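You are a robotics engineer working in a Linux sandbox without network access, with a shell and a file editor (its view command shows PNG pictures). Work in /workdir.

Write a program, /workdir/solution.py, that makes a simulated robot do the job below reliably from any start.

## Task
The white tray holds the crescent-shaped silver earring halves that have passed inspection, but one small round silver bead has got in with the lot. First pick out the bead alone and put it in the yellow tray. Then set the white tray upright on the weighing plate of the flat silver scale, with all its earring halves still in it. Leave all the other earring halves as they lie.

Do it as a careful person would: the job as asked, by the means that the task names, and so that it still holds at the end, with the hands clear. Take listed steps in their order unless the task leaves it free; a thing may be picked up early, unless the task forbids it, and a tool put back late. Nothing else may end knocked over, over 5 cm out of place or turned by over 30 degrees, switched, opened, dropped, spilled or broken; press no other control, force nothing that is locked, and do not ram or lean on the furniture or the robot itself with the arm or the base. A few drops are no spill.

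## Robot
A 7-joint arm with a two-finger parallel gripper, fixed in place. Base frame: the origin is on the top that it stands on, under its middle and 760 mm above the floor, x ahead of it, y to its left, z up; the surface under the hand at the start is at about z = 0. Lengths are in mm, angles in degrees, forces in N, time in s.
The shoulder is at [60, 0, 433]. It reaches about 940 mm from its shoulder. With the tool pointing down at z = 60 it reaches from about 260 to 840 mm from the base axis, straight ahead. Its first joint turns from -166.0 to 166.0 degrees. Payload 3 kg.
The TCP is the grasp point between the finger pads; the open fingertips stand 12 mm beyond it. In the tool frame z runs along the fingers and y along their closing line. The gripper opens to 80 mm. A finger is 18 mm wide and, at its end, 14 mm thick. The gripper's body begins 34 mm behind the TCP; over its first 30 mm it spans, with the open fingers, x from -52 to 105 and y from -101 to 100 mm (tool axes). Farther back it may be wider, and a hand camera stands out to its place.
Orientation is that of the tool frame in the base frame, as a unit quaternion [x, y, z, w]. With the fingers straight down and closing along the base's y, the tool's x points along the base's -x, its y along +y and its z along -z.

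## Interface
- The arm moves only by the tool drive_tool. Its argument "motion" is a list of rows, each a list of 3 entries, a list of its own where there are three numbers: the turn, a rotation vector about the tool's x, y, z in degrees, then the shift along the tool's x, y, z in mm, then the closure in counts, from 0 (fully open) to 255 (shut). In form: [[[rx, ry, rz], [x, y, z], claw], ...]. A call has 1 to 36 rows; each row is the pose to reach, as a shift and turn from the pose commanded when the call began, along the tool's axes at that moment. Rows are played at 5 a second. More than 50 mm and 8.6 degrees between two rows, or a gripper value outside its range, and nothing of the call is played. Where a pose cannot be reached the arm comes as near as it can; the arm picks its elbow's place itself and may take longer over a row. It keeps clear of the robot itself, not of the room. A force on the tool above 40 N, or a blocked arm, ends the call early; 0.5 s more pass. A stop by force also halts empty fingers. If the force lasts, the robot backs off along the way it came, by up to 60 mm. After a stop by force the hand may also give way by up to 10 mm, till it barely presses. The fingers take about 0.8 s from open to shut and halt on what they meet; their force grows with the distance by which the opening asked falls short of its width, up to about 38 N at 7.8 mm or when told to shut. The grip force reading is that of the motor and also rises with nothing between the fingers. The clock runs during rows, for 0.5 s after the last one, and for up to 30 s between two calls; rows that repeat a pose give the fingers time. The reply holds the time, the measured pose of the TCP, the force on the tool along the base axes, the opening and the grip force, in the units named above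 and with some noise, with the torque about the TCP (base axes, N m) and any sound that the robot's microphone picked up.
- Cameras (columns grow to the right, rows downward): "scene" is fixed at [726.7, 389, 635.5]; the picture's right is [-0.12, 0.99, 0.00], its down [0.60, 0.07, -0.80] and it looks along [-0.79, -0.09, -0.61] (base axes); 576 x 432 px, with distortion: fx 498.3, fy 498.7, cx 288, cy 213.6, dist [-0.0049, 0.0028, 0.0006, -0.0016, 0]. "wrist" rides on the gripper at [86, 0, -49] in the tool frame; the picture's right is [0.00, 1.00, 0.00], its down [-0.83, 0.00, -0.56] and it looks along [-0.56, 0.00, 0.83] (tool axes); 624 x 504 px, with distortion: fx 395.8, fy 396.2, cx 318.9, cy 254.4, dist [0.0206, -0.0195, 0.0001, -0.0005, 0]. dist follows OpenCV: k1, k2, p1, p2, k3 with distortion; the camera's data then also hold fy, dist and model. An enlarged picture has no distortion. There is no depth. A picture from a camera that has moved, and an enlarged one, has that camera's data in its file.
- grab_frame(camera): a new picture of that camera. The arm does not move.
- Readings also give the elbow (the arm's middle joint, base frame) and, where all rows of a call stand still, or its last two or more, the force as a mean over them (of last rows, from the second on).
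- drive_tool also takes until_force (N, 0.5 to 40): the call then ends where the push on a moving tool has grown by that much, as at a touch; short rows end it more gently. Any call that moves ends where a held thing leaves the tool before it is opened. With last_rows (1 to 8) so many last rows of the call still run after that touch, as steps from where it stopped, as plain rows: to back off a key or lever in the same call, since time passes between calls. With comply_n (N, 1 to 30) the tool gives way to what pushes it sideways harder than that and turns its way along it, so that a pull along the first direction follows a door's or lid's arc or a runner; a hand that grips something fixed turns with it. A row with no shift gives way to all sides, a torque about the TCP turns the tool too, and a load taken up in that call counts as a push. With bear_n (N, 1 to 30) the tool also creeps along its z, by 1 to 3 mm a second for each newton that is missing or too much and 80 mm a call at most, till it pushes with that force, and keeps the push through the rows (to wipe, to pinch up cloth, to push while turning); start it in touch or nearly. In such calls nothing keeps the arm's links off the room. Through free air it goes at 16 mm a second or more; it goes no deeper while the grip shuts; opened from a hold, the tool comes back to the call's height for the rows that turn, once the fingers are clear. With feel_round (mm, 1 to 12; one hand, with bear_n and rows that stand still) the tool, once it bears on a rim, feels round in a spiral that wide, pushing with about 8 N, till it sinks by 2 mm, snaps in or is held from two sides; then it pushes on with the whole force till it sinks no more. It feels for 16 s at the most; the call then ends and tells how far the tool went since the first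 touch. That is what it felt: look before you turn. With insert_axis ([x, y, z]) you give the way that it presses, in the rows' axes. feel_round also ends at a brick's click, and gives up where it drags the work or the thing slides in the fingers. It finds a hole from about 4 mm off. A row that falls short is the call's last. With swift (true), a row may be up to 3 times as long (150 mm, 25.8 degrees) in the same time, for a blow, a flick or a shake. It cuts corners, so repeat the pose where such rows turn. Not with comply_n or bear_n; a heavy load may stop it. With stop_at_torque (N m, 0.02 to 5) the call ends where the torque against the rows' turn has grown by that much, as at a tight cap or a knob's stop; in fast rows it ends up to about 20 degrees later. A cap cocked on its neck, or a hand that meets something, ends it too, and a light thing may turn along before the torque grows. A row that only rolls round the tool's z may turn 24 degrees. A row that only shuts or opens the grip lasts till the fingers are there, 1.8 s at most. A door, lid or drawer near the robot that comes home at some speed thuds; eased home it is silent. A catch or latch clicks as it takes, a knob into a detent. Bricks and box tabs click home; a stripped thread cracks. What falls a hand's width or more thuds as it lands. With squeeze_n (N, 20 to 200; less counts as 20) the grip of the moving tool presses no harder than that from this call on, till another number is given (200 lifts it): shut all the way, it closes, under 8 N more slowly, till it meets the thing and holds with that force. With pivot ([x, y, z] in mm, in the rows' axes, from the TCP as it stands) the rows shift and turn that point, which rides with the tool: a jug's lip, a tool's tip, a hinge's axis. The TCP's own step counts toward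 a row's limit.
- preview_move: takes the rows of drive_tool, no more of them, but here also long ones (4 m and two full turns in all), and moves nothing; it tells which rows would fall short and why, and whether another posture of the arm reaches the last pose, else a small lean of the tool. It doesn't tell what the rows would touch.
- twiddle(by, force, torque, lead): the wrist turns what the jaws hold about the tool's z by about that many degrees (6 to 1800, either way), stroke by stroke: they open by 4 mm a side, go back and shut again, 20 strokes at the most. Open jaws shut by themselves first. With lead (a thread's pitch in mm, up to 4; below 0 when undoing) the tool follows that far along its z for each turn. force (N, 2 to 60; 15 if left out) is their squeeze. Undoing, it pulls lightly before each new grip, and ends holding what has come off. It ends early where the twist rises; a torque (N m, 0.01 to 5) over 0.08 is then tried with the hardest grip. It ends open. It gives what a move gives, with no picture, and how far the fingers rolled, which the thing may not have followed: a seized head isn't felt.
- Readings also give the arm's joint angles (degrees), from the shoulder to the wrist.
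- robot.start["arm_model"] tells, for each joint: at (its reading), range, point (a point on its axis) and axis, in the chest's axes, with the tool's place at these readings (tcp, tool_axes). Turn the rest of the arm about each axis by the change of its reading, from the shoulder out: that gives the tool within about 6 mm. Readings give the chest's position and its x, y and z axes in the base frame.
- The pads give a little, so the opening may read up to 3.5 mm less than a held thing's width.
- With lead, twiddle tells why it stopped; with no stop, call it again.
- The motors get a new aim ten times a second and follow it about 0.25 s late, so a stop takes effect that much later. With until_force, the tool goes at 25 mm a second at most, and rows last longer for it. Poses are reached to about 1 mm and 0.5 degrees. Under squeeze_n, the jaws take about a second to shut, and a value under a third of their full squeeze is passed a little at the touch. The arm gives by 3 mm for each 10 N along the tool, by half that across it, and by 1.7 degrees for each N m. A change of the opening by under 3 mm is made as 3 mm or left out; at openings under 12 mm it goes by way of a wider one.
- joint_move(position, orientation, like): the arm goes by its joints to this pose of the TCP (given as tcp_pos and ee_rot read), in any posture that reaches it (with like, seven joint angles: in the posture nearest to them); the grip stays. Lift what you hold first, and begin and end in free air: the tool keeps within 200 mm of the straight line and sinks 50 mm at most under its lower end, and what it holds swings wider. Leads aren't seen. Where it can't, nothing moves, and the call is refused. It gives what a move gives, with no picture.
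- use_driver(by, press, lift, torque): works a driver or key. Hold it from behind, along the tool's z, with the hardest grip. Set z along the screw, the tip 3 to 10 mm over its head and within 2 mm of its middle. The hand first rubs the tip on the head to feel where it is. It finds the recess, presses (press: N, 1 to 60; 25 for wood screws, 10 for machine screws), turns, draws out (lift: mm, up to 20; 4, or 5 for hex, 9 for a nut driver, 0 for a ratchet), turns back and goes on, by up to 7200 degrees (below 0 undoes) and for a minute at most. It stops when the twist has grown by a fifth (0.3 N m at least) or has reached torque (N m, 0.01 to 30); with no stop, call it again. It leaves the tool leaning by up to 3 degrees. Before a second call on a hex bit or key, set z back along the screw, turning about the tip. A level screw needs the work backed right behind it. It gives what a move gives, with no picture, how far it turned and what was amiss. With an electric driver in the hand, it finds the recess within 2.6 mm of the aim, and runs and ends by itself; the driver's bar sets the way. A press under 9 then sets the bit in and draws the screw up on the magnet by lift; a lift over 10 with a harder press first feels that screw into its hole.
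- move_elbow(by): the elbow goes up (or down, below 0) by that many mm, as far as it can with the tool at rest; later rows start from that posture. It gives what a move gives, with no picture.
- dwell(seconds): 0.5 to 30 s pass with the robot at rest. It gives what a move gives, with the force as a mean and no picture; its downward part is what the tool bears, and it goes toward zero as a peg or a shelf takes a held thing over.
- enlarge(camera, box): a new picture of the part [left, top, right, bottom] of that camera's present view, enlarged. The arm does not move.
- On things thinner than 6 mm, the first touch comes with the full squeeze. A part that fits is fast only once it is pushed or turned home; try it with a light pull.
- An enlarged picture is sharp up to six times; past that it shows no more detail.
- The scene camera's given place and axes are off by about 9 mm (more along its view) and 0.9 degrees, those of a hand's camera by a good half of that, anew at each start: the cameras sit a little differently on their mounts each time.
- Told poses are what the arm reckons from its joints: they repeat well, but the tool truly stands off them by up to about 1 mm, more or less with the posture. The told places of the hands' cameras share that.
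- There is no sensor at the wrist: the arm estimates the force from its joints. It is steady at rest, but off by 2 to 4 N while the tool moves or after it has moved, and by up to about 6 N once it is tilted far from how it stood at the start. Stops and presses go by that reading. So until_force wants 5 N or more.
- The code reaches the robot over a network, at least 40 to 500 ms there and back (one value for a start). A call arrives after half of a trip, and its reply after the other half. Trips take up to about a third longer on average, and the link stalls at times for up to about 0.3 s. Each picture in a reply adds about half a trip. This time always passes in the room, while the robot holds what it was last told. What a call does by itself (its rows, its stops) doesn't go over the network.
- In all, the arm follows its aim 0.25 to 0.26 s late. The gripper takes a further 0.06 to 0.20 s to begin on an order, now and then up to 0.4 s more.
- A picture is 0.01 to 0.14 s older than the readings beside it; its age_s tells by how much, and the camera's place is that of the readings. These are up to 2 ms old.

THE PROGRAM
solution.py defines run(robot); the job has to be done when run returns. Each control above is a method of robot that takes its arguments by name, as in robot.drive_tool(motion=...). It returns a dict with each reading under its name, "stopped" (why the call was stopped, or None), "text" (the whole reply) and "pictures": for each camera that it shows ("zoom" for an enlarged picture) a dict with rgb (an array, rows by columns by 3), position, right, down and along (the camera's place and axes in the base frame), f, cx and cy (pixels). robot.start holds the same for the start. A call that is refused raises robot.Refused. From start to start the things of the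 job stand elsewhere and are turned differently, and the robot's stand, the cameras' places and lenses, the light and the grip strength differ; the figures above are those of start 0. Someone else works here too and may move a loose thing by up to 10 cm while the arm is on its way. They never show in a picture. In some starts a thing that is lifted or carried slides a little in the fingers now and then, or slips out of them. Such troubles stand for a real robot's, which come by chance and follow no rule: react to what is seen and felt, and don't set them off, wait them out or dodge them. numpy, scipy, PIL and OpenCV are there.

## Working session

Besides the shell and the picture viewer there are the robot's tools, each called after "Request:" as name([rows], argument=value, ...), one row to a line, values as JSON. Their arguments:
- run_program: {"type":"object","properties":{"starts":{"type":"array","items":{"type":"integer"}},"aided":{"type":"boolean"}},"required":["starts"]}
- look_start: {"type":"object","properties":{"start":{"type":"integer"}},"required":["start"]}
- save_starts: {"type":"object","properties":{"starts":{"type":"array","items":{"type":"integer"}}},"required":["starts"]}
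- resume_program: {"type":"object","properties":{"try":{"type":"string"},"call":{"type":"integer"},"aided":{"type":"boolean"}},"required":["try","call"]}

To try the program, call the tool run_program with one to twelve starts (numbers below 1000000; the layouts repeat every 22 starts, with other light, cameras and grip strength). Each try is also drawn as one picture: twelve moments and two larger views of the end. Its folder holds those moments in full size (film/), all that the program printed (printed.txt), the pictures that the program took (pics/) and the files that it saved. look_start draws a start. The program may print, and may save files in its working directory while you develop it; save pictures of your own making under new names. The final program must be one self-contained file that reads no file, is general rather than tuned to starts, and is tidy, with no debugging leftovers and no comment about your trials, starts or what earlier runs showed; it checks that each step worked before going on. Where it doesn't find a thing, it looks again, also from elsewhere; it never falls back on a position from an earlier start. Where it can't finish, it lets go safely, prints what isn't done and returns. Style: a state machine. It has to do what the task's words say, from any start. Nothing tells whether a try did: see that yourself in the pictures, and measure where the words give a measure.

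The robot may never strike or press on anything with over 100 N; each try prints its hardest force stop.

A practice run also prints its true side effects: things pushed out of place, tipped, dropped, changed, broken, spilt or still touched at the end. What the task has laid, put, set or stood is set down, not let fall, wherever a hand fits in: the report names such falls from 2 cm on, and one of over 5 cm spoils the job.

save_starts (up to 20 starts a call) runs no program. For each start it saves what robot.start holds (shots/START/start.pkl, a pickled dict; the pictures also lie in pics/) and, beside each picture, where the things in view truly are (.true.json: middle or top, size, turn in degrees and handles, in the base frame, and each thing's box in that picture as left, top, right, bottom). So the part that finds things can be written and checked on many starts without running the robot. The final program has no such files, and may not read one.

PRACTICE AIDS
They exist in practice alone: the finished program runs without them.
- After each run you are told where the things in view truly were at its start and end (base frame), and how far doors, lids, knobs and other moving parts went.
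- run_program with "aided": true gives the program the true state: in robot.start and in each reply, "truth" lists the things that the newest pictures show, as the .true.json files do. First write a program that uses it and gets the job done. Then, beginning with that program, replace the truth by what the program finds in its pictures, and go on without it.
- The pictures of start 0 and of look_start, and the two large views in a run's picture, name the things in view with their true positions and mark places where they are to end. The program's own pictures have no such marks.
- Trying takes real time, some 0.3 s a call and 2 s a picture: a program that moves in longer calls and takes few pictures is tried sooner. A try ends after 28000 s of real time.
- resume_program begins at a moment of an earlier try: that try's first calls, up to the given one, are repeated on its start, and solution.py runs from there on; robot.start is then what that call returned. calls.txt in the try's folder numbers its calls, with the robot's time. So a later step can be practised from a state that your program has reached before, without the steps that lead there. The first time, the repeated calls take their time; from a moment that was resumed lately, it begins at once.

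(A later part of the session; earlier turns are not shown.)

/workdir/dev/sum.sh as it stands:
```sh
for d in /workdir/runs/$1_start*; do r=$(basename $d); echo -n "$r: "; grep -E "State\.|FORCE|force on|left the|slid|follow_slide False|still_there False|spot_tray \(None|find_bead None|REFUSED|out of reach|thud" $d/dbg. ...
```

Request:
run_program(starts=[213,214,215,216,217,218,219,222,223,243,246,268])

```text
start 213: the program ran to its end; ended at 70 s after 54 calls; force stops 0; side effects: none; picture: runs/043_start213/film.png
truly, at the start (base frame, mm): silver bead middle [269.0, 181.0, 9.0], turned 45.0 degrees; bent parts tray middle [354.0, 269.0, 10.0], turned 43.0 degrees; good parts tray middle [269.0, 177.0, 10.0], turned 48.0 degrees; bench scale pan top [446.0, 97.0, 18.0], turned 47.0 degrees; magnifying glass middle [329.0, 407.0, 9.0], turned 60.0 degrees; recast drawer middle [599.0, 451.0, 178.0], slid to 0.0 (shut 0.0, open 105.0); set-aside earring half middle [272.0, 218.0, 5.0], turned -95.0 degrees; broken parts tray middle [195.0, 251.0, 10.0], turned 41.0 degrees; samples drawer middle [599.0, 451.0, 126.0], slid to 0.0 (shut 0.0, open 105.0); lid middle [484.0, 548.0, 51.0], turned 49.0 degrees; parts shovel middle [536.0, 283.0, 7.0], turned -23.0 degrees; gold drawer middle [599.0, 451.0, 74.0], slid to 0.0 (shut 0.0, open 105.0); set-aside earring half middle [253.0, 140.0, 5.0], turned 45.0 degrees; packing box middle [484.0, 548.0, 26.0], turned 49.0 degrees; bent drawer middle [666.0, 383.0, 178.0], slid to 0.0 (shut 0.0, open 105.0); beads drawer middle [666.0, 383.0, 126.0], slid to 0.0 (shut 0.0, open 105.0)
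truly, at the end (base frame, mm): silver bead middle [353.0, 269.0, 9.0], turned 44.0 degrees; bent parts tray middle [354.0, 269.0, 10.0], turned 43.0 degrees; good parts tray middle [446.0, 98.0, 28.0], turned 47.0 degrees; bench scale pan top [446.0, 97.0, 18.0], turned 47.0 degrees; bench scale tare button middle [560.0, 66.0, 19.0], slid to -0.0 (shut 0.0, open 2.0); steel weighing dish middle [605.0, 145.0, 15.0], turned 45.0 degrees; set-aside earring half middle [431.0, 61.0, 23.0], turned 44.0 degrees; bench scale middle [460.0, 85.0, 9.0], turned 47.0 degrees; set-aside earring half middle [451.0, 138.0, 23.0], turned -96.0 degrees; set-aside earring half middle [412.0, 75.0, 23.0], turned 114.0 degrees; set-aside earring half middle [406.0, 99.0, 23.0], turned -166.0 degrees; tweezers leaf middle [404.0, -23.0, 4.0], turned to -0.0 degrees (shut 0.0, open 6.0); steel tweezers middle [394.0, -20.0, 4.0], turned 123.0 degrees; rose drawer middle [734.0, 316.0, 178.0], slid to 0.0 (shut 0.0, open 105.0); rings drawer middle [734.0, 316.0, 126.0], slid to 0.0 (shut 0.0, open 105.0); parts shovel middle [536.0, 283.0, 7.0], turned -23.0 degrees
truly, parts that move: recast drawer slides from 0 (shut) to 105 (open) mm: 0 at the start, 0 to 0 on the way, 0 at the end; samples drawer slides from 0 (shut) to 105 (open) mm: 0 at the start, 0 to 0 on the way, 0 at the end; gold drawer slides from 0 (shut) to 105 (open) mm: 0 at the start, 0 to 0 on the way, 0 at the end; bent drawer slides from 0 (shut) to 105 (open) mm: 0 at the start, 0 to 0 on the way, 0 at the end; beads drawer slides from 0 (shut) to 105 (open) mm: 0 at the start, 0 to 0 on the way, 0 at the end; rose drawer slides from 0 (shut) to 105 (open) mm: 0 at the start, 0 to 0 on the way, 0 at the end;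 bench scale tare button slides from 0 (shut) to 2 (open) mm: -0 at the start, -0 to -0 on the way, -0 at the end; tweezers leaf turns from 0 (shut) to 6 (open) degrees: -0 at the start, -0 to -0 on the way, -0 at the end
Done.

start 214: the program ran to its end; ended at 84 s after 53 calls; force stops 0; side effects: none; picture: runs/043_start214/film.png
truly, at the start (base frame, mm): silver bead middle [304.0, 216.0, 9.0], turned 45.0 degrees; bent parts tray middle [389.0, 304.0, 10.0], turned 43.0 degrees; good parts tray middle [304.0, 212.0, 10.0], turned 48.0 degrees; bench scale pan top [482.0, 132.0, 18.0], turned 47.0 degrees; tweezers leaf middle [439.0, 12.0, 4.0], turned to -0.0 degrees (shut 0.0, open 6.0); steel tweezers middle [430.0, 15.0, 4.0], turned 123.0 degrees; bench scale tare button middle [595.0, 102.0, 19.0], slid to -0.0 (shut 0.0, open 2.0); bench scale middle [495.0, 120.0, 9.0], turned 47.0 degrees; steel weighing dish middle [640.0, 180.0, 15.0], turned 45.0 degrees
truly, at the end (base frame, mm): silver bead middle [390.0, 304.0, 9.0], turned 46.0 degrees; bent parts tray middle [389.0, 304.0, 10.0], turned 43.0 degrees; good parts tray middle [483.0, 134.0, 28.0], turned 47.0 degrees; bench scale pan top [482.0, 132.0, 18.0], turned 47.0 degrees; bench scale tare button middle [595.0, 102.0, 19.0], slid to -0.0 (shut 0.0, open 2.0); steel weighing dish middle [640.0, 180.0, 15.0], turned 45.0 degrees; set-aside earring half middle [467.0, 98.0, 23.0], turned 44.0 degrees; bench scale middle [495.0, 120.0, 9.0], turned 47.0 degrees; set-aside earring half middle [487.0, 175.0, 23.0], turned -96.0 degrees; set-aside earring half middle [448.0, 112.0, 23.0], turned 114.0 degrees; set-aside earring half middle [442.0, 136.0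, 23.0], turned -166.0 degrees; tweezers leaf middle [439.0, 12.0, 4.0], turned to -0.0 degrees (shut 0.0, open 6.0); steel tweezers middle [430.0, 15.0, 4.0], turned 123.0 degrees; bent drawer middle [702.0, 419.0, 178.0], slid to 0.0 (shut 0.0, open 105.0); parts shovel middle [572.0, 318.0, 7.0], turned -23.0 degrees; seconds drawer middle [769.0, 351.0, 74.0], slid to 0.0 (shut 0.0, open 105.0)
truly, parts that move: tweezers leaf turns from 0 (shut) to 6 (open) degrees: -0 at the start, -0 to -0 on the way, -0 at the end; bench scale tare button slides from 0 (shut) to 2 (open) mm: -0 at the start, -0 to -0 on the way, -0 at the end; bent drawer slides from 0 (shut) to 105 (open) mm: 0 at the start, 0 to 0 on the way, 0 at the end; recast drawer slides from 0 (shut) to 105 (open) mm: 0 at the start, 0 to 0 on the way, 0 at the end; seconds drawer slides from 0 (shut) to 105 (open) mm: 0 at the start, 0 to 0 on the way, 0 at the end; copper drawer slides from 0 (shut) to 105 (open) mm: 0 at the start, 0 to 0 on the way, 0 at the end; returns drawer slides from 0 (shut) to 105 (open) mm: 0 at the start, 0 to 0 on the way, 0 at the end
Done.

start 215: the program ran to its end; ended at 117 s after 74 calls; force stops 0; side effects: none; picture: runs/043_start215/film.png
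truly, at the start (base frame, mm): silver bead middle [269.0, 181.0, 9.0], turned 45.0 degrees; bent parts tray middle [354.0, 269.0, 10.0], turned 43.0 degrees; good parts tray middle [269.0, 177.0, 10.0], turned 48.0 degrees; bench scale pan top [446.0, 97.0, 18.0], turned 47.0 degrees; bench scale tare button middle [560.0, 66.0, 19.0], slid to -0.0 (shut 0.0, open 2.0); bench scale middle [460.0, 85.0, 9.0], turned 47.0 degrees; tweezers leaf middle [404.0, -23.0, 4.0], turned to -0.0 degrees (shut 0.0, open 6.0); steel tweezers middle [394.0, -20.0, 4.0], turned 123.0 degrees; steel weighing dish middle [605.0, 145.0, 15.0], turned 45.0 degrees; parts shovel middle [536.0, 283.0, 7.0], turned -23.0 degrees; rose drawer middle [734.0, 316.0, 178.0], slid to 0.0 (shut 0.0, open 105.0); rings drawer middle [734.0, 316.0, 126.0], slid to 0.0 (shut 0.0, open 105.0)
truly, at the end (base frame, mm): silver bead middle [354.0, 262.0, 9.0], turned 44.0 degrees; bent parts tray middle [354.0, 269.0, 10.0], turned 43.0 degrees; good parts tray middle [447.0, 98.0, 28.0], turned 47.0 degrees; bench scale pan top [446.0, 97.0, 18.0], turned 47.0 degrees; bench scale tare button middle [560.0, 66.0, 19.0], slid to -0.0 (shut 0.0, open 2.0); steel weighing dish middle [605.0, 145.0, 15.0], turned 45.0 degrees; set-aside earring half middle [431.0, 61.0, 23.0], turned 44.0 degrees; bench scale middle [460.0, 85.0, 9.0], turned 47.0 degrees; set-aside earring half middle [454.0, 136.0, 23.0], turned -96.0 degrees; set-aside earring half middle [414.0, 74.0, 23.0], turned 114.0 degrees; set-aside earring half middle [410.0, 97.0, 23.0], turned -158.0 degrees; tweezers leaf middle [404.0, -23.0, 4.0], turned to -0.0 degrees (shut 0.0, open 6.0); steel tweezers middle [394.0, -20.0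, 4.0], turned 123.0 degrees; parts shovel middle [536.0, 283.0, 7.0], turned -23.0 degrees; seconds drawer middle [734.0, 316.0, 74.0], slid to 0.0 (shut 0.0, open 105.0); rejected broken earring half middle [329.0, -116.0, 1.0], turned -115.0 degrees
truly, parts that move: bench scale tare button slides from 0 (shut) to 2 (open) mm: -0 at the start, -0 to -0 on the way, -0 at the end; tweezers leaf turns from 0 (shut) to 6 (open) degrees: -0 at the start, -0 to -0 on the way, -0 at the end; rose drawer slides from 0 (shut) to 105 (open) mm: 0 at the start, 0 to 0 on the way, 0 at the end; rings drawer slides from 0 (shut) to 105 (open) mm: 0 at the start, 0 to 0 on the way, 0 at the end; recast drawer slides from 0 (shut) to 105 (open) mm: 0 at the start, 0 to 0 on the way, 0 at the end; samples drawer slides from 0 (shut) to 105 (open) mm: 0 at the start, 0 to 0 on the way, 0 at the end; black drawer slides from 0 (shut) to 105 (open) mm: 0 at the start, 0 to 0 on the way, 0 at the end; gold drawer slides from 0 (shut) to 105 (open) mm: 0 at the start, 0 to 0 on the way, 0 at the end
Done.

start 216: the program ran to its end; ended at 68 s after 56 calls; force stops 0; side effects: none; picture: runs/043_start216/film.png
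truly, at the start (base frame, mm): silver bead middle [304.0, 216.0, 9.0], turned 45.0 degrees; bent parts tray middle [389.0, 304.0, 10.0], turned 43.0 degrees; good parts tray middle [304.0, 212.0, 10.0], turned 48.0 degrees; bench scale pan top [482.0, 132.0, 18.0], turned 47.0 degrees; bent drawer middle [702.0, 419.0, 178.0], slid to 0.0 (shut 0.0, open 105.0); recast drawer middle [635.0, 486.0, 178.0], slid to 0.0 (shut 0.0, open 105.0); parts shovel middle [572.0, 318.0, 7.0], turned -23.0 degrees; beads drawer middle [702.0, 419.0, 126.0], slid to 0.0 (shut 0.0, open 105.0); bench scale middle [495.0, 120.0, 9.0], turned 47.0 degrees; samples drawer middle [635.0, 486.0, 126.0], slid to 0.0 (shut 0.0, open 105.0); rose drawer middle [769.0, 351.0, 178.0], slid to 0.0 (shut 0.0, open 105.0); steel weighing dish middle [640.0, 180.0, 15.0], turned 45.0 degrees; small parts chest middle [704.0, 421.0, 108.0], turned -45.0 degrees; bench scale tare button middle [595.0, 102.0, 19.0], slid to -0.0 (shut 0.0, open 2.0); rings drawer middle [769.0, 351.0, 126.0], slid to 0.0 (shut 0.0, open 105.0); black drawer middle [702.0, 419.0, 74.0], slid to 0.0 (shut 0.0, open 105.0)
truly, at the end (base frame, mm): silver bead middle [389.0, 305.0, 9.0], turned 44.0 degrees; bent parts tray middle [389.0, 304.0, 10.0], turned 43.0 degrees; good parts tray middle [482.0, 132.0, 28.0], turned 47.0 degrees; bench scale pan top [482.0, 132.0, 18.0], turned 47.0 degrees; bench scale tare button middle [595.0, 102.0, 19.0], slid to -0.0 (shut 0.0, open 2.0); steel weighing dish middle [640.0, 180.0, 15.0], turned 45.0 degrees; set-aside earring half middle [466.0, 95.0, 23.0], turned 44.0 degrees; bench scale middle [495.0, 120.0, 9.0], turned 47.0 degrees; set-aside earring half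 middle [486.0, 173.0, 23.0], turned -96.0 degrees; set-aside earring half middle [447.0, 110.0, 23.0], turned 114.0 degrees; set-aside earring half middle [441.0, 133.0, 23.0], turned -166.0 degrees; tweezers leaf middle [439.0, 12.0, 4.0], turned to -0.0 degrees (shut 0.0, open 6.0); steel tweezers middle [430.0, 15.0, 4.0], turned 123.0 degrees; parts shovel middle [572.0, 318.0, 7.0], turned -23.0 degrees; seconds drawer middle [769.0, 351.0, 74.0], slid to 0.0 (shut 0.0, open 105.0); beads drawer middle [702.0, 419.0, 126.0], slid to 0.0 (shut 0.0, open 105.0)
truly, parts that move: bent drawer slides from 0 (shut) to 105 (open) mm: 0 at the start, 0 to 0 on the way, 0 at the end; recast drawer slides from 0 (shut) to 105 (open) mm: 0 at the start, 0 to 0 on the way, 0 at the end; beads drawer slides from 0 (shut) to 105 (open) mm: 0 at the start, 0 to 0 on the way, 0 at the end; samples drawer slides from 0 (shut) to 105 (open) mm: 0 at the start, 0 to 0 on the way, 0 at the end; rose drawer slides from 0 (shut) to 105 (open) mm: 0 at the start, 0 to 0 on the way, 0 at the end; bench scale tare button slides from 0 (shut) to 2 (open) mm: -0 at the start, -0 to -0 on the way, -0 at the end; rings drawer slides from 0 (shut) to 105 (open) mm: 0 at the start, 0 to 0 on the way, 0 at the end; black drawer slides from 0 (shut) to 105 (open) mm: 0 at the start, 0 to 0 on the way, 0 at the end
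Done.

start 217: the program ran to its end; ended at 68 s after 54 calls; force stops 0; side effects: none; picture: runs/043_start217/film.png
truly, at the start (base frame, mm): silver bead middle [269.0, 181.0, 9.0], turned 45.0 degrees; bent parts tray middle [354.0, 269.0, 10.0], turned 43.0 degrees; good parts tray middle [269.0, 177.0, 10.0], turned 48.0 degrees; bench scale pan top [446.0, 97.0, 18.0], turned 47.0 degrees; magnifying glass middle [329.0, 407.0, 9.0], turned 60.0 degrees; broken parts tray middle [195.0, 251.0, 10.0], turned 41.0 degrees; set-aside earring half middle [272.0, 218.0, 5.0], turned -95.0 degrees; set-aside earring half middle [228.0, 177.0, 5.0], turned -165.0 degrees; set-aside earring half middle [234.0, 154.0, 5.0], turned 115.0 degrees; set-aside earring half middle [253.0, 140.0, 5.0], turned 45.0 degrees; lid middle [484.0, 548.0, 51.0], turned 49.0 degrees; samples drawer middle [599.0, 451.0, 126.0], slid to 0.0 (shut 0.0, open 105.0); packing box middle [484.0, 548.0, 26.0], turned 49.0 degrees; parts shovel middle [536.0, 283.0, 7.0], turned -23.0 degrees; gold drawer middle [599.0, 451.0, 74.0], slid to 0.0 (shut 0.0, open 105.0); plated drawer middle [599.0, 451.0, 22.0], slid to 0.0 (shut 0.0, open 105.0)
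truly, at the end (base frame, mm): silver bead middle [354.0, 269.0, 9.0], turned 45.0 degrees; bent parts tray middle [354.0, 269.0, 10.0], turned 43.0 degrees; good parts tray middle [447.0, 97.0, 28.0], turned 47.0 degrees; bench scale pan top [446.0, 97.0, 18.0], turned 47.0 degrees; bench scale tare button middle [560.0, 66.0, 19.0], slid to -0.0 (shut 0.0, open 2.0); steel weighing dish middle [605.0, 145.0, 15.0], turned 45.0 degrees; set-aside earring half middle [432.0, 61.0, 23.0], turned 44.0 degrees; bench scale middle [460.0, 85.0, 9.0], turned 47.0 degrees; set-aside earring half middle [452.0, 138.0, 23.0], turned -96.0 degrees; set-aside earring half middle [413.0, 75.0, 23.0], turned 114.0 degrees; set-aside earring half middle [407.0, 99.0, 23.0], turned -166.0 degrees; tweezers leaf middle [404.0, -23.0, 4.0], turned to -0.0 degrees (shut 0.0, open 6.0); steel tweezers middle [394.0, -20.0, 4.0], turned 123.0 degrees; parts shovel middle [536.0, 283.0, 7.0], turned -23.0 degrees; seconds drawer middle [734.0, 316.0, 74.0], slid to 0.0 (shut 0.0, open 105.0); beads drawer middle [666.0, 383.0, 126.0], slid to 0.0 (shut 0.0, open 105.0)
truly, parts that move: samples drawer slides from 0 (shut) to 105 (open) mm: 0 at the start, 0 to 0 on the way, 0 at the end; gold drawer slides from 0 (shut) to 105 (open) mm: 0 at the start, 0 to 0 on the way, 0 at the end; plated drawer slides from 0 (shut) to 105 (open) mm: 0 at the start, 0 to 0 on the way, 0 at the end; beads drawer slides from 0 (shut) to 105 (open) mm: 0 at the start, 0 to 0 on the way, 0 at the end; bench scale tare button slides from 0 (shut) to 2 (open) mm: -0 at the start, -0 to -0 on the way, -0 at the end; tweezers leaf turns from 0 (shut) to 6 (open) degrees: -0 at the start, -0 to -0 on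 the way, -0 at the end; seconds drawer slides from 0 (shut) to 105 (open) mm: 0 at the start, 0 to 0 on the way, 0 at the end; copper drawer slides from 0 (shut) to 105 (open) mm: 0 at the start, 0 to 0 on the way, 0 at the end
Done.

start 218: the program ran to its end; ended at 89 s after 55 calls; force stops 0; side effects: none; picture: runs/043_start218/film.png
truly, at the start (base frame, mm): silver bead middle [304.0, 216.0, 9.0], turned 45.0 degrees; bent parts tray middle [389.0, 304.0, 10.0], turned 43.0 degrees; good parts tray middle [304.0, 212.0, 10.0], turned 48.0 degrees; bench scale pan top [482.0, 132.0, 18.0], turned 47.0 degrees; tweezers leaf middle [439.0, 12.0, 4.0], turned to -0.0 degrees (shut 0.0, open 6.0); steel tweezers middle [430.0, 15.0, 4.0], turned 123.0 degrees; bench scale middle [495.0, 120.0, 9.0], turned 47.0 degrees; bench scale tare button middle [595.0, 102.0, 19.0], slid to -0.0 (shut 0.0, open 2.0); steel weighing dish middle [640.0, 180.0, 15.0], turned 45.0 degrees
truly, at the end (base frame, mm): silver bead middle [389.0, 304.0, 9.0], turned 45.0 degrees; bent parts tray middle [389.0, 304.0, 10.0], turned 43.0 degrees; good parts tray middle [483.0, 133.0, 28.0], turned 48.0 degrees; bench scale pan top [482.0, 132.0, 18.0], turned 47.0 degrees; bench scale tare button middle [595.0, 102.0, 19.0], slid to -0.0 (shut 0.0, open 2.0); steel weighing dish middle [640.0, 180.0, 15.0], turned 45.0 degrees; set-aside earring half middle [468.0, 96.0, 23.0], turned 45.0 degrees; bench scale middle [495.0, 120.0, 9.0], turned 47.0 degrees; set-aside earring half middle [487.0, 175.0, 23.0], turned -95.0 degrees; set-aside earring half middle [449.0, 110.0, 23.0], turned 115.0 degrees; set-aside earring half middle [443.0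, 134.0, 23.0], turned -165.0 degrees; tweezers leaf middle [439.0, 12.0, 4.0], turned to -0.0 degrees (shut 0.0, open 6.0); steel tweezers middle [430.0, 15.0, 4.0], turned 123.0 degrees; parts shovel middle [572.0, 318.0, 7.0], turned -23.0 degrees; seconds drawer middle [769.0, 351.0, 74.0], slid to 0.0 (shut 0.0, open 105.0); beads drawer middle [702.0, 419.0, 126.0], slid to 0.0 (shut 0.0, open 105.0)
truly, parts that move: tweezers leaf turns from 0 (shut) to 6 (open) degrees: -0 at the start, -0 to -0 on the way, -0 at the end; bench scale tare button slides from 0 (shut) to 2 (open) mm: -0 at the start, -0 to -0 on the way, -0 at the end; recast drawer slides from 0 (shut) to 105 (open) mm: 0 at the start, 0 to 0 on the way, 0 at the end; samples drawer slides from 0 (shut) to 105 (open) mm: 0 at the start, 0 to 0 on the way, 0 at the end; beads drawer slides from 0 (shut) to 105 (open) mm: 0 at the start, 0 to 0 on the way, 0 at the end; gold drawer slides from 0 (shut) to 105 (open) mm: 0 at the start, 0 to 0 on the way, 0 at the end; black drawer slides from 0 (shut) to 105 (open) mm: 0 at the start, 0 to 0 on the way, 0 at the end; rings drawer slides from 0 (shut) to 105 (open) mm: 0 at the start, 0 to 0 on the way, 0 at the end
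Done.

start 219: the program ran to its end; ended at 72 s after 53 calls; force stops 0; side effects: none; picture: runs/043_start219/film.png
truly, at the start (base frame, mm): silver bead middle [304.0, 216.0, 9.0], turned 45.0 degrees; bent parts tray middle [389.0, 304.0, 10.0], turned 43.0 degrees; good parts tray middle [304.0, 212.0, 10.0], turned 48.0 degrees; bench scale pan top [482.0, 132.0, 18.0], turned 47.0 degrees; broken parts tray middle [230.0, 286.0, 10.0], turned 41.0 degrees; magnifying glass middle [364.0, 442.0, 9.0], turned 60.0 degrees; set-aside earring half middle [308.0, 253.0, 5.0], turned -95.0 degrees; set-aside earring half middle [270.0, 189.0, 5.0], turned 115.0 degrees; set-aside earring half middle [289.0, 175.0, 5.0], turned 45.0 degrees
truly, at the end (base frame, mm): silver bead middle [390.0, 303.0, 9.0], turned 45.0 degrees; bent parts tray middle [389.0, 304.0, 10.0], turned 43.0 degrees; good parts tray middle [483.0, 132.0, 28.0], turned 47.0 degrees; bench scale pan top [482.0, 132.0, 18.0], turned 47.0 degrees; bench scale tare button middle [595.0, 102.0, 19.0], slid to -0.0 (shut 0.0, open 2.0); steel weighing dish middle [640.0, 180.0, 15.0], turned 45.0 degrees; set-aside earring half middle [467.0, 96.0, 23.0], turned 44.0 degrees; bench scale middle [495.0, 120.0, 9.0], turned 47.0 degrees; set-aside earring half middle [487.0, 173.0, 23.0], turned -96.0 degrees; set-aside earring half middle [448.0, 110.0, 23.0], turned 114.0 degrees; set-aside earring half middle [443.0, 134.0, 23.0], turned -166.0 degrees; tweezers leaf middle [439.0, 12.0, 4.0], turned to -0.0 degrees (shut 0.0, open 6.0); steel tweezers middle [430.0, 15.0, 4.0], turned 123.0 degrees; parts shovel middle [572.0, 318.0, 7.0], turned -23.0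 degrees; seconds drawer middle [769.0, 351.0, 74.0], slid to 0.0 (shut 0.0, open 105.0); rejected broken earring half middle [364.0, -81.0, 1.0], turned -115.0 degrees
truly, parts that move: recast drawer slides from 0 (shut) to 105 (open) mm: 0 at the start, 0 to 0 on the way, 0 at the end; bent drawer slides from 0 (shut) to 105 (open) mm: 0 at the start, 0 to 0 on the way, 0 at the end; samples drawer slides from 0 (shut) to 105 (open) mm: 0 at the start, 0 to 0 on the way, 0 at the end; beads drawer slides from 0 (shut) to 105 (open) mm: 0 at the start, 0 to 0 on the way, 0 at the end; tweezers leaf turns from 0 (shut) to 6 (open) degrees: -0 at the start, -0 to -0 on the way, -0 at the end; bench scale tare button slides from 0 (shut) to 2 (open) mm: -0 at the start, -0 to -0 on the way, -0 at the end; gold drawer slides from 0 (shut) to 105 (open) mm: 0 at the start, 0 to 0 on the way, 0 at the end; plated drawer slides from 0 (shut) to 105 (open) mm: 0 at the start, 0 to 0 on the way, 0 at the end
Done.

start 222: the program ran to its end; ended at 68 s after 54 calls; force stops 0; side effects: none; picture: runs/043_start222/film.png
truly, at the start (base frame, mm): silver bead middle [304.0, 216.0, 9.0], turned 45.0 degrees; bent parts tray middle [411.0, 310.0, 10.0], turned -130.0 degrees; good parts tray middle [304.0, 212.0, 10.0], turned 48.0 degrees; bench scale pan top [482.0, 132.0, 18.0], turned 47.0 degrees; steel tweezers middle [430.0, 15.0, 4.0], turned 123.0 degrees; tweezers leaf middle [439.0, 12.0, 4.0], turned to -0.0 degrees (shut 0.0, open 6.0); bench scale middle [495.0, 120.0, 9.0], turned 47.0 degrees; bench scale tare button middle [595.0, 102.0, 19.0], slid to -0.0 (shut 0.0, open 2.0); steel weighing dish middle [640.0, 180.0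, 15.0], turned 45.0 degrees
truly, at the end (base frame, mm): silver bead middle [412.0, 310.0, 9.0], turned 44.0 degrees; bent parts tray middle [411.0, 310.0, 10.0], turned -130.0 degrees; good parts tray middle [482.0, 132.0, 28.0], turned 47.0 degrees; bench scale pan top [482.0, 132.0, 18.0], turned 47.0 degrees; bench scale tare button middle [595.0, 102.0, 19.0], slid to -0.0 (shut 0.0, open 2.0); steel weighing dish middle [640.0, 180.0, 15.0], turned 45.0 degrees; set-aside earring half middle [466.0, 95.0, 23.0], turned 44.0 degrees; bench scale middle [495.0, 120.0, 9.0], turned 47.0 degrees; set-aside earring half middle [487.0, 173.0, 23.0], turned -96.0 degrees; set-aside earring half middle [448.0, 110.0, 23.0], turned 114.0 degrees; set-aside earring half middle [442.0, 133.0, 23.0], turned -166.0 degrees; tweezers leaf middle [439.0, 12.0, 4.0], turned to -0.0 degrees (shut 0.0, open 6.0); steel tweezers middle [430.0, 15.0, 4.0], turned 123.0 degrees; parts shovel middle [572.0, 318.0, 7.0], turned -23.0 degrees; seconds drawer middle [769.0, 351.0, 74.0], slid to 0.0 (shut 0.0, open 105.0); rejected broken earring half middle [364.0, -81.0, 1.0], turned -115.0 degrees
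truly, parts that move: tweezers leaf turns from 0 (shut) to 6 (open) degrees: -0 at the start, -0 to -0 on the way, -0 at the end; bench scale tare button slides from 0 (shut) to 2 (open) mm: -0 at the start, -0 to -0 on the way, -0 at the end; recast drawer slides from 0 (shut) to 105 (open) mm: 0 at the start, 0 to 0 on the way, 0 at the end; copper drawer slides from 0 (shut) to 105 (open) mm: 0 at the start, 0 to 0 on the way, 0 at the end; seconds drawer slides from 0 (shut) to 105 (open) mm: 0 at the start, 0 to 0 on the way, 0 at the end; black drawer slides from 0 (shut) to 105 (open) mm: 0 at the start, 0 to 0 on the way, 0 at the end; returns drawer slides from 0 (shut) to 105 (open) mm: 0 at the start, 0 to 0 on the way, 0 at the end
Done.

start 223: the program ran to its end; ended at 103 s after 57 calls; force stops 0; side effects: none; picture: runs/043_start223/film.png
truly, at the start (base frame, mm): silver bead middle [269.0, 181.0, 9.0], turned 45.0 degrees; bent parts tray middle [410.0, 321.0, 10.0], turned 46.0 degrees; good parts tray middle [269.0, 177.0, 10.0], turned 48.0 degrees; bench scale pan top [446.0, 97.0, 18.0], turned 47.0 degrees; magnifying glass middle [329.0, 407.0, 9.0], turned 60.0 degrees; broken parts tray middle [195.0, 251.0, 10.0], turned 41.0 degrees; set-aside earring half middle [272.0, 218.0, 5.0], turned -95.0 degrees; recast drawer middle [599.0, 451.0, 178.0], slid to 0.0 (shut 0.0, open 105.0); lid middle [484.0, 548.0, 51.0], turned 49.0 degrees; set-aside earring half middle [228.0, 177.0, 5.0], turned -165.0 degrees; samples drawer middle [599.0, 451.0, 126.0], slid to 0.0 (shut 0.0, open 105.0); set-aside earring half middle [234.0, 154.0, 5.0], turned 115.0 degrees; packing box middle [484.0, 548.0, 26.0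], turned 49.0 degrees; set-aside earring half middle [253.0, 140.0, 5.0], turned 45.0 degrees; gold drawer middle [599.0, 451.0, 74.0], slid to 0.0 (shut 0.0, open 105.0); bent drawer middle [666.0, 383.0, 178.0], slid to 0.0 (shut 0.0, open 105.0)
truly, at the end (base frame, mm): silver bead middle [410.0, 321.0, 9.0], turned 44.0 degrees; bent parts tray middle [410.0, 321.0, 10.0], turned 46.0 degrees; good parts tray middle [449.0, 97.0, 28.0], turned 47.0 degrees; bench scale pan top [446.0, 97.0, 18.0], turned 47.0 degrees; bench scale tare button middle [560.0, 66.0, 19.0], slid to -0.0 (shut 0.0, open 2.0); steel weighing dish middle [605.0, 145.0, 15.0], turned 45.0 degrees; set-aside earring half middle [433.0, 61.0, 23.0], turned 44.0 degrees; bench scale middle [460.0, 85.0, 9.0], turned 47.0 degrees; set-aside earring half middle [453.0, 138.0, 23.0], turned -96.0 degrees; set-aside earring half middle [414.0, 75.0, 23.0], turned 114.0 degrees; set-aside earring half middle [408.0, 99.0, 23.0], turned -166.0 degrees; tweezers leaf middle [404.0, -23.0, 4.0], turned to -0.0 degrees (shut 0.0, open 6.0); steel tweezers middle [394.0, -20.0, 4.0], turned 123.0 degrees; rose drawer middle [734.0, 316.0, 178.0], slid to 0.0 (shut 0.0, open 105.0); parts shovel middle [536.0, 283.0, 7.0], turned -23.0 degrees; bent drawer middle [666.0, 383.0, 178.0], slid to 0.0 (shut 0.0, open 105.0)
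truly, parts that move: recast drawer slides from 0 (shut) to 105 (open) mm: 0 at the start, 0 to 0 on the way, 0 at the end; samples drawer slides from 0 (shut) to 105 (open) mm: 0 at the start, 0 to 0 on the way, 0 at the end; gold drawer slides from 0 (shut) to 105 (open) mm: 0 at the start, 0 to 0 on the way, 0 at the end; bent drawer slides from 0 (shut) to 105 (open) mm: 0 at the start, 0 to 0 on the way, 0 at the end; beads drawer slides from 0 (shut) to 105 (open) mm: 0 at the start, 0 to 0 on the way, 0 at the end; rose drawer slides from 0 (shut) to 105 (open) mm: 0 at the start, 0 to 0 on the way, 0 at the end; tweezers leaf turns from 0 (shut) to 6 (open) degrees: -0 at the start, -0 to -0 on the way, -0 at the end; bench scale tare button slides from 0 (shut) to 2 (open) mm: -0 at the start, -0 to -0 on the way, -0 at the end
Done.

start 243: the program ran to its end; ended at 82 s after 56 calls; force stops 0; side effects: none; picture: runs/043_start243/film.png
truly, at the start (base frame, mm): silver bead middle [62.0, 318.0, 9.0], turned 90.0 degrees; bent parts tray middle [68.0, 484.0, 10.0], turned -85.0 degrees; good parts tray middle [65.0, 315.0, 10.0], turned 93.0 degrees; bench scale pan top [247.0, 384.0, 18.0], turned 92.0 degrees; broken parts tray middle [-40.0, 315.0, 10.0], turned 86.0 degrees; magnifying glass middle [-55.0, 520.0, 9.0], turned 105.0 degrees; set-aside earring half middle [38.0, 346.0, 5.0], turned -50.0 degrees; set-aside earring half middle [57.0, 275.0, 5.0], turned 160.0 degrees; set-aside earring half middle [80.0, 278.0, 5.0], turned 90.0 degrees; lid middle [-45.0, 730.0, 51.0], turned 94.0 degrees
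truly, at the end (base frame, mm): silver bead middle [68.0, 484.0, 9.0], turned 88.0 degrees; bent parts tray middle [68.0, 484.0, 10.0], turned -85.0 degrees; good parts tray middle [248.0, 385.0, 28.0], turned 2.0 degrees; bench scale pan top [247.0, 384.0, 18.0], turned 92.0 degrees; bench scale tare button middle [349.0, 443.0, 19.0], slid to -0.0 (shut 0.0, open 2.0); set-aside earring half middle [280.0, 411.0, 23.0], turned -141.0 degrees; steel weighing dish middle [325.0, 530.0, 15.0], turned 90.0 degrees; bench scale middle [265.0, 385.0, 9.0], turned 92.0 degrees; set-aside earring half middle [220.0, 415.0, 23.0], turned 149.0 degrees; set-aside earring half middle [208.0, 394.0, 23.0], turned 69.0 degrees; set-aside earring half middle [211.0, 370.0, 23.0], turned -1.0 degrees; tweezers leaf middle [301.0, 269.0, 4.0], turned to -0.0 degrees (shut 0.0, open 6.0); steel tweezers middle [293.0, 264.0, 4.0], turned 168.0 degrees; parts shovel middle [179.0, 579.0, 7.0], turned 22.0 degrees; seconds drawer middle [295.0, 742.0, 74.0], slid to 0.0 (shut 0.0, open 105.0); beads drawer middle [200.0, 742.0, 126.0], slid to 0.0 (shut 0.0, open 105.0)
truly, parts that move: recast drawer slides from 0 (shut) to 105 (open) mm: 0 at the start, 0 to 0 on the way, 0 at the end; samples drawer slides from 0 (shut) to 105 (open) mm: 0 at the start, 0 to 0 on the way, 0 at the end; beads drawer slides from 0 (shut) to 105 (open) mm: 0 at the start, 0 to 0 on the way, 0 at the end; bench scale tare button slides from 0 (shut) to 2 (open) mm: -0 at the start, -0 to -0 on the way, -0 at the end; gold drawer slides from 0 (shut) to 105 (open) mm: 0 at the start, 0 to 0 on the way, 0 at the end; tweezers leaf turns from 0 (shut) to 6 (open) degrees: -0 at the start, -0 to -0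 on the way, -0 at the end; seconds drawer slides from 0 (shut) to 105 (open) mm: 0 at the start, 0 to 0 on the way, 0 at the end; copper drawer slides from 0 (shut) to 105 (open) mm: 0 at the start, 0 to 0 on the way, 0 at the end
Done.

start 246: the program ran to its end; ended at 72 s after 53 calls; force stops 0; side effects: none; picture: runs/043_start246/film.png
truly, at the start (base frame, mm): silver bead middle [181.0, -198.0, 9.0], turned -45.0 degrees; bent parts tray middle [273.0, -314.0, 10.0], turned 143.0 degrees; good parts tray middle [177.0, -198.0, 10.0], turned -42.0 degrees; bench scale pan top [97.0, -376.0, 18.0], turned -43.0 degrees; bench scale middle [85.0, -389.0, 9.0], turned -43.0 degrees; bent drawer middle [383.0, -596.0, 178.0], slid to 0.0 (shut 0.0, open 105.0); recast drawer middle [451.0, -528.0, 178.0], slid to 0.0 (shut 0.0, open 105.0); parts shovel middle [283.0, -466.0, 7.0], turned -113.0 degrees; set-aside earring half middle [218.0, -202.0, 5.0], turned 175.0 degrees; bench scale tare button middle [66.0, -489.0, 19.0], slid to -0.0 (shut 0.0, open 2.0); set-aside earring half middle [140.0, -183.0, 5.0], turned -45.0 degrees; silver bead middle [375.0, -588.0, 121.0], turned -45.0 degrees; steel weighing dish middle [145.0, -534.0, 15.0], turned -45.0 degrees; set-aside earring half middle [154.0, -164.0, 5.0], turned 25.0 degrees; beads drawer middle [383.0, -596.0, 126.0], slid to 0.0 (shut 0.0, open 105.0); set-aside earring half middle [177.0, -157.0, 5.0], turned 105.0 degrees
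truly, at the end (base frame, mm): silver bead middle [273.0, -314.0, 9.0], turned -46.0 degrees; bent parts tray middle [273.0, -314.0, 10.0], turned 143.0 degrees; good parts tray middle [98.0, -377.0, 28.0], turned -133.0 degrees; bench scale pan top [97.0, -376.0, 18.0], turned -43.0 degrees; bench scale tare button middle [66.0, -489.0, 19.0], slid to -0.0 (shut 0.0, open 2.0); set-aside earring half middle [93.0, -418.0, 23.0], turned 84.0 degrees; bench scale middle [85.0, -389.0, 9.0], turned -43.0 degrees; steel weighing dish middle [145.0, -534.0, 15.0], turned -45.0 degrees; set-aside earring half middle [138.0, -379.0, 23.0], turned 14.0 degrees; set-aside earring half middle [114.0, -341.0, 23.0], turned -136.0 degrees; set-aside earring half middle [132.0, -355.0, 23.0], turned -66.0 degrees; tweezers leaf middle [-23.0, -333.0, 4.0], turned to -0.0 degrees (shut 0.0, open 6.0); steel tweezers middle [-20.0, -323.0, 4.0], turned 33.0 degrees; rejected broken earring half middle [-116.0, -258.0, 1.0], turned 155.0 degrees; parts shovel middle [283.0, -466.0, 7.0], turned -113.0 degrees; rejected broken earring half middle [-118.0, -248.0, 1.0], turned 85.0 degrees
truly, parts that move: bent drawer slides from 0 (shut) to 105 (open) mm: 0 at the start, 0 to 0 on the way, 0 at the end; recast drawer slides from 0 (shut) to 105 (open) mm: 0 at the start, 0 to 0 on the way, 0 at the end; bench scale tare button slides from 0 (shut) to 2 (open) mm: -0 at the start, -0 to -0 on the way, -0 at the end; beads drawer slides from 0 (shut) to 105 (open) mm: 0 at the start, 0 to 0 on the way, 0 at the end; samples drawer slides from 0 (shut) to 105 (open) mm: 0 at the start, 0 to 0 on the way, 0 at the end; tweezers leaf turns from 0 (shut) to 6 (open) degrees: -0 at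 the start, -0 to -0 on the way, -0 at the end; gold drawer slides from 0 (shut) to 105 (open) mm: 0 at the start, 0 to 0 on the way, 0 at the end; plated drawer slides from 0 (shut) to 105 (open) mm: 0 at the start, 0 to 0 on the way, 0 at the end
Done.

start 268: the program ran to its end; ended at 67 s after 54 calls; force stops 0; side effects: none; picture: runs/043_start268/film.png
truly, at the start (base frame, mm): silver bead middle [181.0, -198.0, 9.0], turned -45.0 degrees; bent parts tray middle [273.0, -314.0, 10.0], turned 143.0 degrees; good parts tray middle [177.0, -198.0, 10.0], turned -42.0 degrees; bench scale pan top [97.0, -376.0, 18.0], turned -43.0 degrees; bench scale tare button middle [67.0, -489.0, 19.0], slid to -0.0 (shut 0.0, open 2.0); steel weighing dish middle [145.0, -534.0, 15.0], turned -45.0 degrees; rose drawer middle [317.0, -663.0, 178.0], slid to 0.0 (shut 0.0, open 105.0); bench scale middle [85.0, -389.0, 9.0], turned -43.0 degrees; rings drawer middle [317.0, -663.0, 126.0], slid to 0.0 (shut 0.0, open 105.0); bent drawer middle [384.0, -595.0, 178.0], slid to 0.0 (shut 0.0, open 105.0); seconds drawer middle [317.0, -663.0, 74.0], slid to 0.0 (shut 0.0, open 105.0); tweezers leaf middle [-23.0, -333.0, 4.0], turned to -0.0 degrees (shut 0.0, open 6.0); steel tweezers middle [-20.0, -323.0, 4.0], turned 33.0 degrees; beads drawer middle [384.0, -595.0, 126.0], slid to 0.0 (shut 0.0, open 105.0); parts shovel middle [283.0, -466.0, 7.0], turned -113.0 degrees; small parts chest middle [386.0, -598.0, 108.0], turned -135.0 degrees
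truly, at the end (base frame, mm): silver bead middle [273.0, -314.0, 9.0], turned -43.0 degrees; bent parts tray middle [273.0, -314.0, 10.0], turned 143.0 degrees; good parts tray middle [97.0, -377.0, 28.0], turned -133.0 degrees; bench scale pan top [97.0, -376.0, 18.0], turned -43.0 degrees; bench scale tare button middle [67.0, -489.0, 19.0], slid to -0.0 (shut 0.0, open 2.0); set-aside earring half middle [93.0, -418.0, 23.0], turned 84.0 degrees; bench scale middle [85.0, -389.0, 9.0], turned -43.0 degrees; steel weighing dish middle [145.0, -534.0, 15.0], turned -45.0 degrees; set-aside earring half middle [137.0, -378.0, 23.0], turned 14.0 degrees; set-aside earring half middle [113.0, -340.0, 23.0], turned -136.0 degrees; set-aside earring half middle [132.0, -355.0, 23.0], turned -66.0 degrees; tweezers leaf middle [-23.0, -333.0, 4.0], turned to -0.0 degrees (shut 0.0, open 6.0); steel tweezers middle [-20.0, -323.0, 4.0], turned 33.0 degrees; rose drawer middle [317.0, -663.0, 178.0], slid to 0.0 (shut 0.0, open 105.0); rings drawer middle [317.0, -663.0, 126.0], slid to 0.0 (shut 0.0, open 105.0); rejected broken earring half middle [-116.0, -258.0, 1.0], turned 155.0 degrees
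truly, parts that move: bench scale tare button slides from 0 (shut) to 2 (open) mm: -0 at the start, -0 to -0 on the way, -0 at the end; rose drawer slides from 0 (shut) to 105 (open) mm: 0 at the start, 0 to 0 on the way, 0 at the end; rings drawer slides from 0 (shut) to 105 (open) mm: 0 at the start, 0 to 0 on the way, 0 at the end; bent drawer slides from 0 (shut) to 105 (open) mm: 0 at the start, 0 to 0 on the way, 0 at the end; seconds drawer slides from 0 (shut) to 105 (open) mm: 0 at the start, 0 to 0 on the way, 0 at the end; tweezers leaf turns from 0 (shut) to 6 (open) degrees: -0 at the start, -0 to -0 on the way, -0 at the end; beads drawer slides from 0 (shut) to 105 (open) mm: 0 at the start, 0 to 0 on the way, 0 at the end; recast drawer slides from 0 (shut) to 105 (open) mm: 0 at the start, 0 to 0 on the way, 0 at the end
Done.
```

```bash
cd /workdir; sh dev/sum.sh 043 | cut -c1-400
```

```text
043_start213: .. bead tray follow_slide True CHECK_TRAY DONE 
043_start214: .. bead tray follow_slide True CHECK_TRAY DONE 
043_start215: .. bead tray follow_slide False CHECK_TRAY GRIP_TRAY CARRY_TRAY follow_slide True F CHECK_TRAY DONE 
043_start216: .. bead tray follow_slide True CHECK_TRAY DONE 
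043_start217: .. bead tray follow_slide True CHECK_TRAY DONE 
043_start218: .. bead tray follow_slide True CHECK_TRAY DONE 
043_start219: .. bead tray follow_slide True CHECK_TRAY DONE 
043_start222: .. bead tray follow_slide True CHECK_TRAY DONE 
043_start223: .. bead tray follow_slide True CHECK_TRAY DONE 
043_start243: .. bead tray follow_slide True CHECK_TRAY DONE 
043_start246: .. bead tray follow_slide True CHECK_TRAY DONE 
043_start268: .. PICK_BEAD PLACE_BEAD F CHECK_BEAD FIND_SCALE tray follow_slide True CHECK_TRAY DONE 
```

```bash
cd /workdir; awk '/find_scale/{f=1} f' runs/043_start215/dbg.txt | cut -c1-170 | grep -v " pic " | head -60
```

```text
 51.0    find_scale State.GRIP_TRAY [1.0s]
 54.8 drive 12 [290.1, 175.8, 108.9] -2 [45, 19, -17, 168, -40, -8, -110] Fz 0.2 w 80.0  
 54.8    spot_tray (P(268.8,176.3,0.1 h48.0 t0.0) [136]) 
 54.8    settled P(268.7,176.3,0.0 h48.0 t0.0) 
 54.8    fit_scale (0.12 P(461.2,85.2,0.0 h-42.8 t0.0) [17]) 
 54.8    scale_still_there True 
 54.8    find_contents ([139] [129] [153] [222]) 
 54.8    things_on_mat [1880] 
 54.8    can_reach True 
 60.8 drive 19 [240.9, 203.0, 52.0] -132 [38, 36, 14, 166, 22, -22, -18] Fz -0.4 w 11.5  
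 60.8    agreed 0.79 0.2
 60.8    still_there True 
 63.7 drive 8 [239.0, 202.4, 18.1] -132 [38, 44, 13, 162, 20, -27, -19] Fz 1.5 w 11.5  
 63.7    feel_down True 
 65.8 drive 3 [238.9, 202.5, 18.1] -132 [38, 44, 13, 162, 20, -27, -19] Fz 1.6 w 2.5  
 65.8    grip_tray State.CARRY_TRAY 
 65.8    way_onto (P(302.6,146.7,0.0 h48.0 t0.0) P(368.7,88.7,0.0 h48.0 t0.0) True) 
 69.2 drive 8 [272.3, 172.0, 40.7] -132 [32, 38, 10, 165, 16, -23, -23] Fz -1.2 w 2.5  
 69.2    follow_slide False 
 69.2    hold P(-0.5,39.7,26.6 h-179.8 t0.3) tray P(302.1,145.9,14.0 h48.0 t0.1)
 71.4 drive 4 [273.0, 173.0, 26.2] -132 [32, 42, 9, 163, 15, -24, -23] Fz 0.2 w 2.5  
 71.4    feel_down True 
 73.0 drive 3 [272.7, 172.8, 25.3] -132 [32, 42, 9, 163, 15, -24, -23] Fz -0.2 w 14.5  
 73.0    carry_tray State.CHECK_TRAY 
 74.6 drive 4 [272.8, 173.0, 65.4] -132 [32, 31, 10, 168, 16, -19, -23] Fz -1.1 w 14.5  
 79.0 drive 18 [323.3, 142.6, 110.6] -11 [32, 19, -14, 166, -41, -7, -109] Fz 0.5 w 80.0  
 79.0    spot_tray (P(301.5,147.3,0.0 h48.2 t0.0) [136]) 
 79.0    settled P(301.5,147.3,0.0 h48.2 t0.0) 
 79.0    find_contents ([146] [151] [118] [190]) 
 83.2 drive 11 [585.2, 15.8, 290.1] -38 [-20, 8, 22, 132, -5, 41, -136] Fz -0.1 w 80.0  
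 83.2    find_by_colour (0.90 P(460.2,84.5,0.0 h138.0 t0.0)) 
 83.2    fit_scale (1.00 P(459.6,84.5,0.0 h136.6 t0.0) [138]) 
 83.2    face_display P(459.6,84.5,0.0 h-43.4 t0.0) 
 83.2    check_tray State.GRIP_TRAY 
 86.8 drive 11 [322.9, 145.9, 110.3] -11 [31, 19, -13, 166, -44, -6, -106] Fz 0.4 w 80.0  
 86.8    spot_tray (P(301.8,147.3,0.2 h48.2 t0.0) [136]) 
 86.8    settled P(301.7,147.3,0.0 h48.2 t0.0) 
 86.8    fit_scale (0.28 P(461.0,84.5,0.0 h-43.1 t0.0) [39]) 
 86.8    scale_still_there True 
 86.8    find_contents ([155] [142] [110] [180]) 
 86.8    things_on_mat [1218] 
 86.8    can_reach True 
 92.7 drive 18 [272.3, 173.4, 52.9] -132 [34, 34, 7, 166, 12, -21, -19] Fz 1.2 w 11.0  
 92.7    agreed 0.71 0.3
 92.7    still_there True 
 95.7 drive 9 [272.7, 173.7, 17.0] -132 [33, 44, 7, 162, 10, -26, -19] Fz -0.7 w 11.0  
 95.7    feel_down True 
 98.0 drive 3 [272.6, 173.7, 17.1] -132 [34, 44, 7, 162, 10, -26, -19] Fz -0.5 w 2.5  
 98.0    grip_tray State.CARRY_TRAY 
 98.0    way_onto (P(301.7,147.3,0.0 h48.2 t0.0) P(368.0,89.4,0.0 h48.2 t0.0) True) 
100.6 drive 6 [271.9, 173.2, 39.5] -132 [33, 38, 7, 165, 11, -23, -19] Fz -0.6 w 2.5  
100.6    follow_slide True 
100.6    hold P(0.3,39.3,17.1 h-179.8 t0.2) tray P(301.0,146.8,22.3 h48.2 t0.1)
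104.4 drive 12 [418.7, 123.8, 40.2] -133 [18, 36, 0, 150, 0, -7, -28] Fz -0.9 w 2.5  
106.0 drive 3 [419.2, 124.0, 35.1] -133 [18, 38, 0, 150, 0, -7, -28] Fz 1.0 w 2.5 stopped in row 3: the force on the tool changed by as much as was asked; the commanded p
106.0    feel_down True 
107.6 drive 3 [419.2, 124.0, 35.1] -133 [18, 38, 0, 150, 0, -7, -28] Fz 0.1 w 14.5  
107.6    carry_tray State.CHECK_TRAY 
109.0 drive 3 [419.0, 124.0, 64.5] -133 [18, 31, 0, 152, 0, -4, -28] Fz -0.5 w 14.5  
113.0 drive 16 [465.8, 87.0, 128.9] -28 [-16, 22, 20, 149, -38, 13, -112] Fz -0.9 w 80.0  
```

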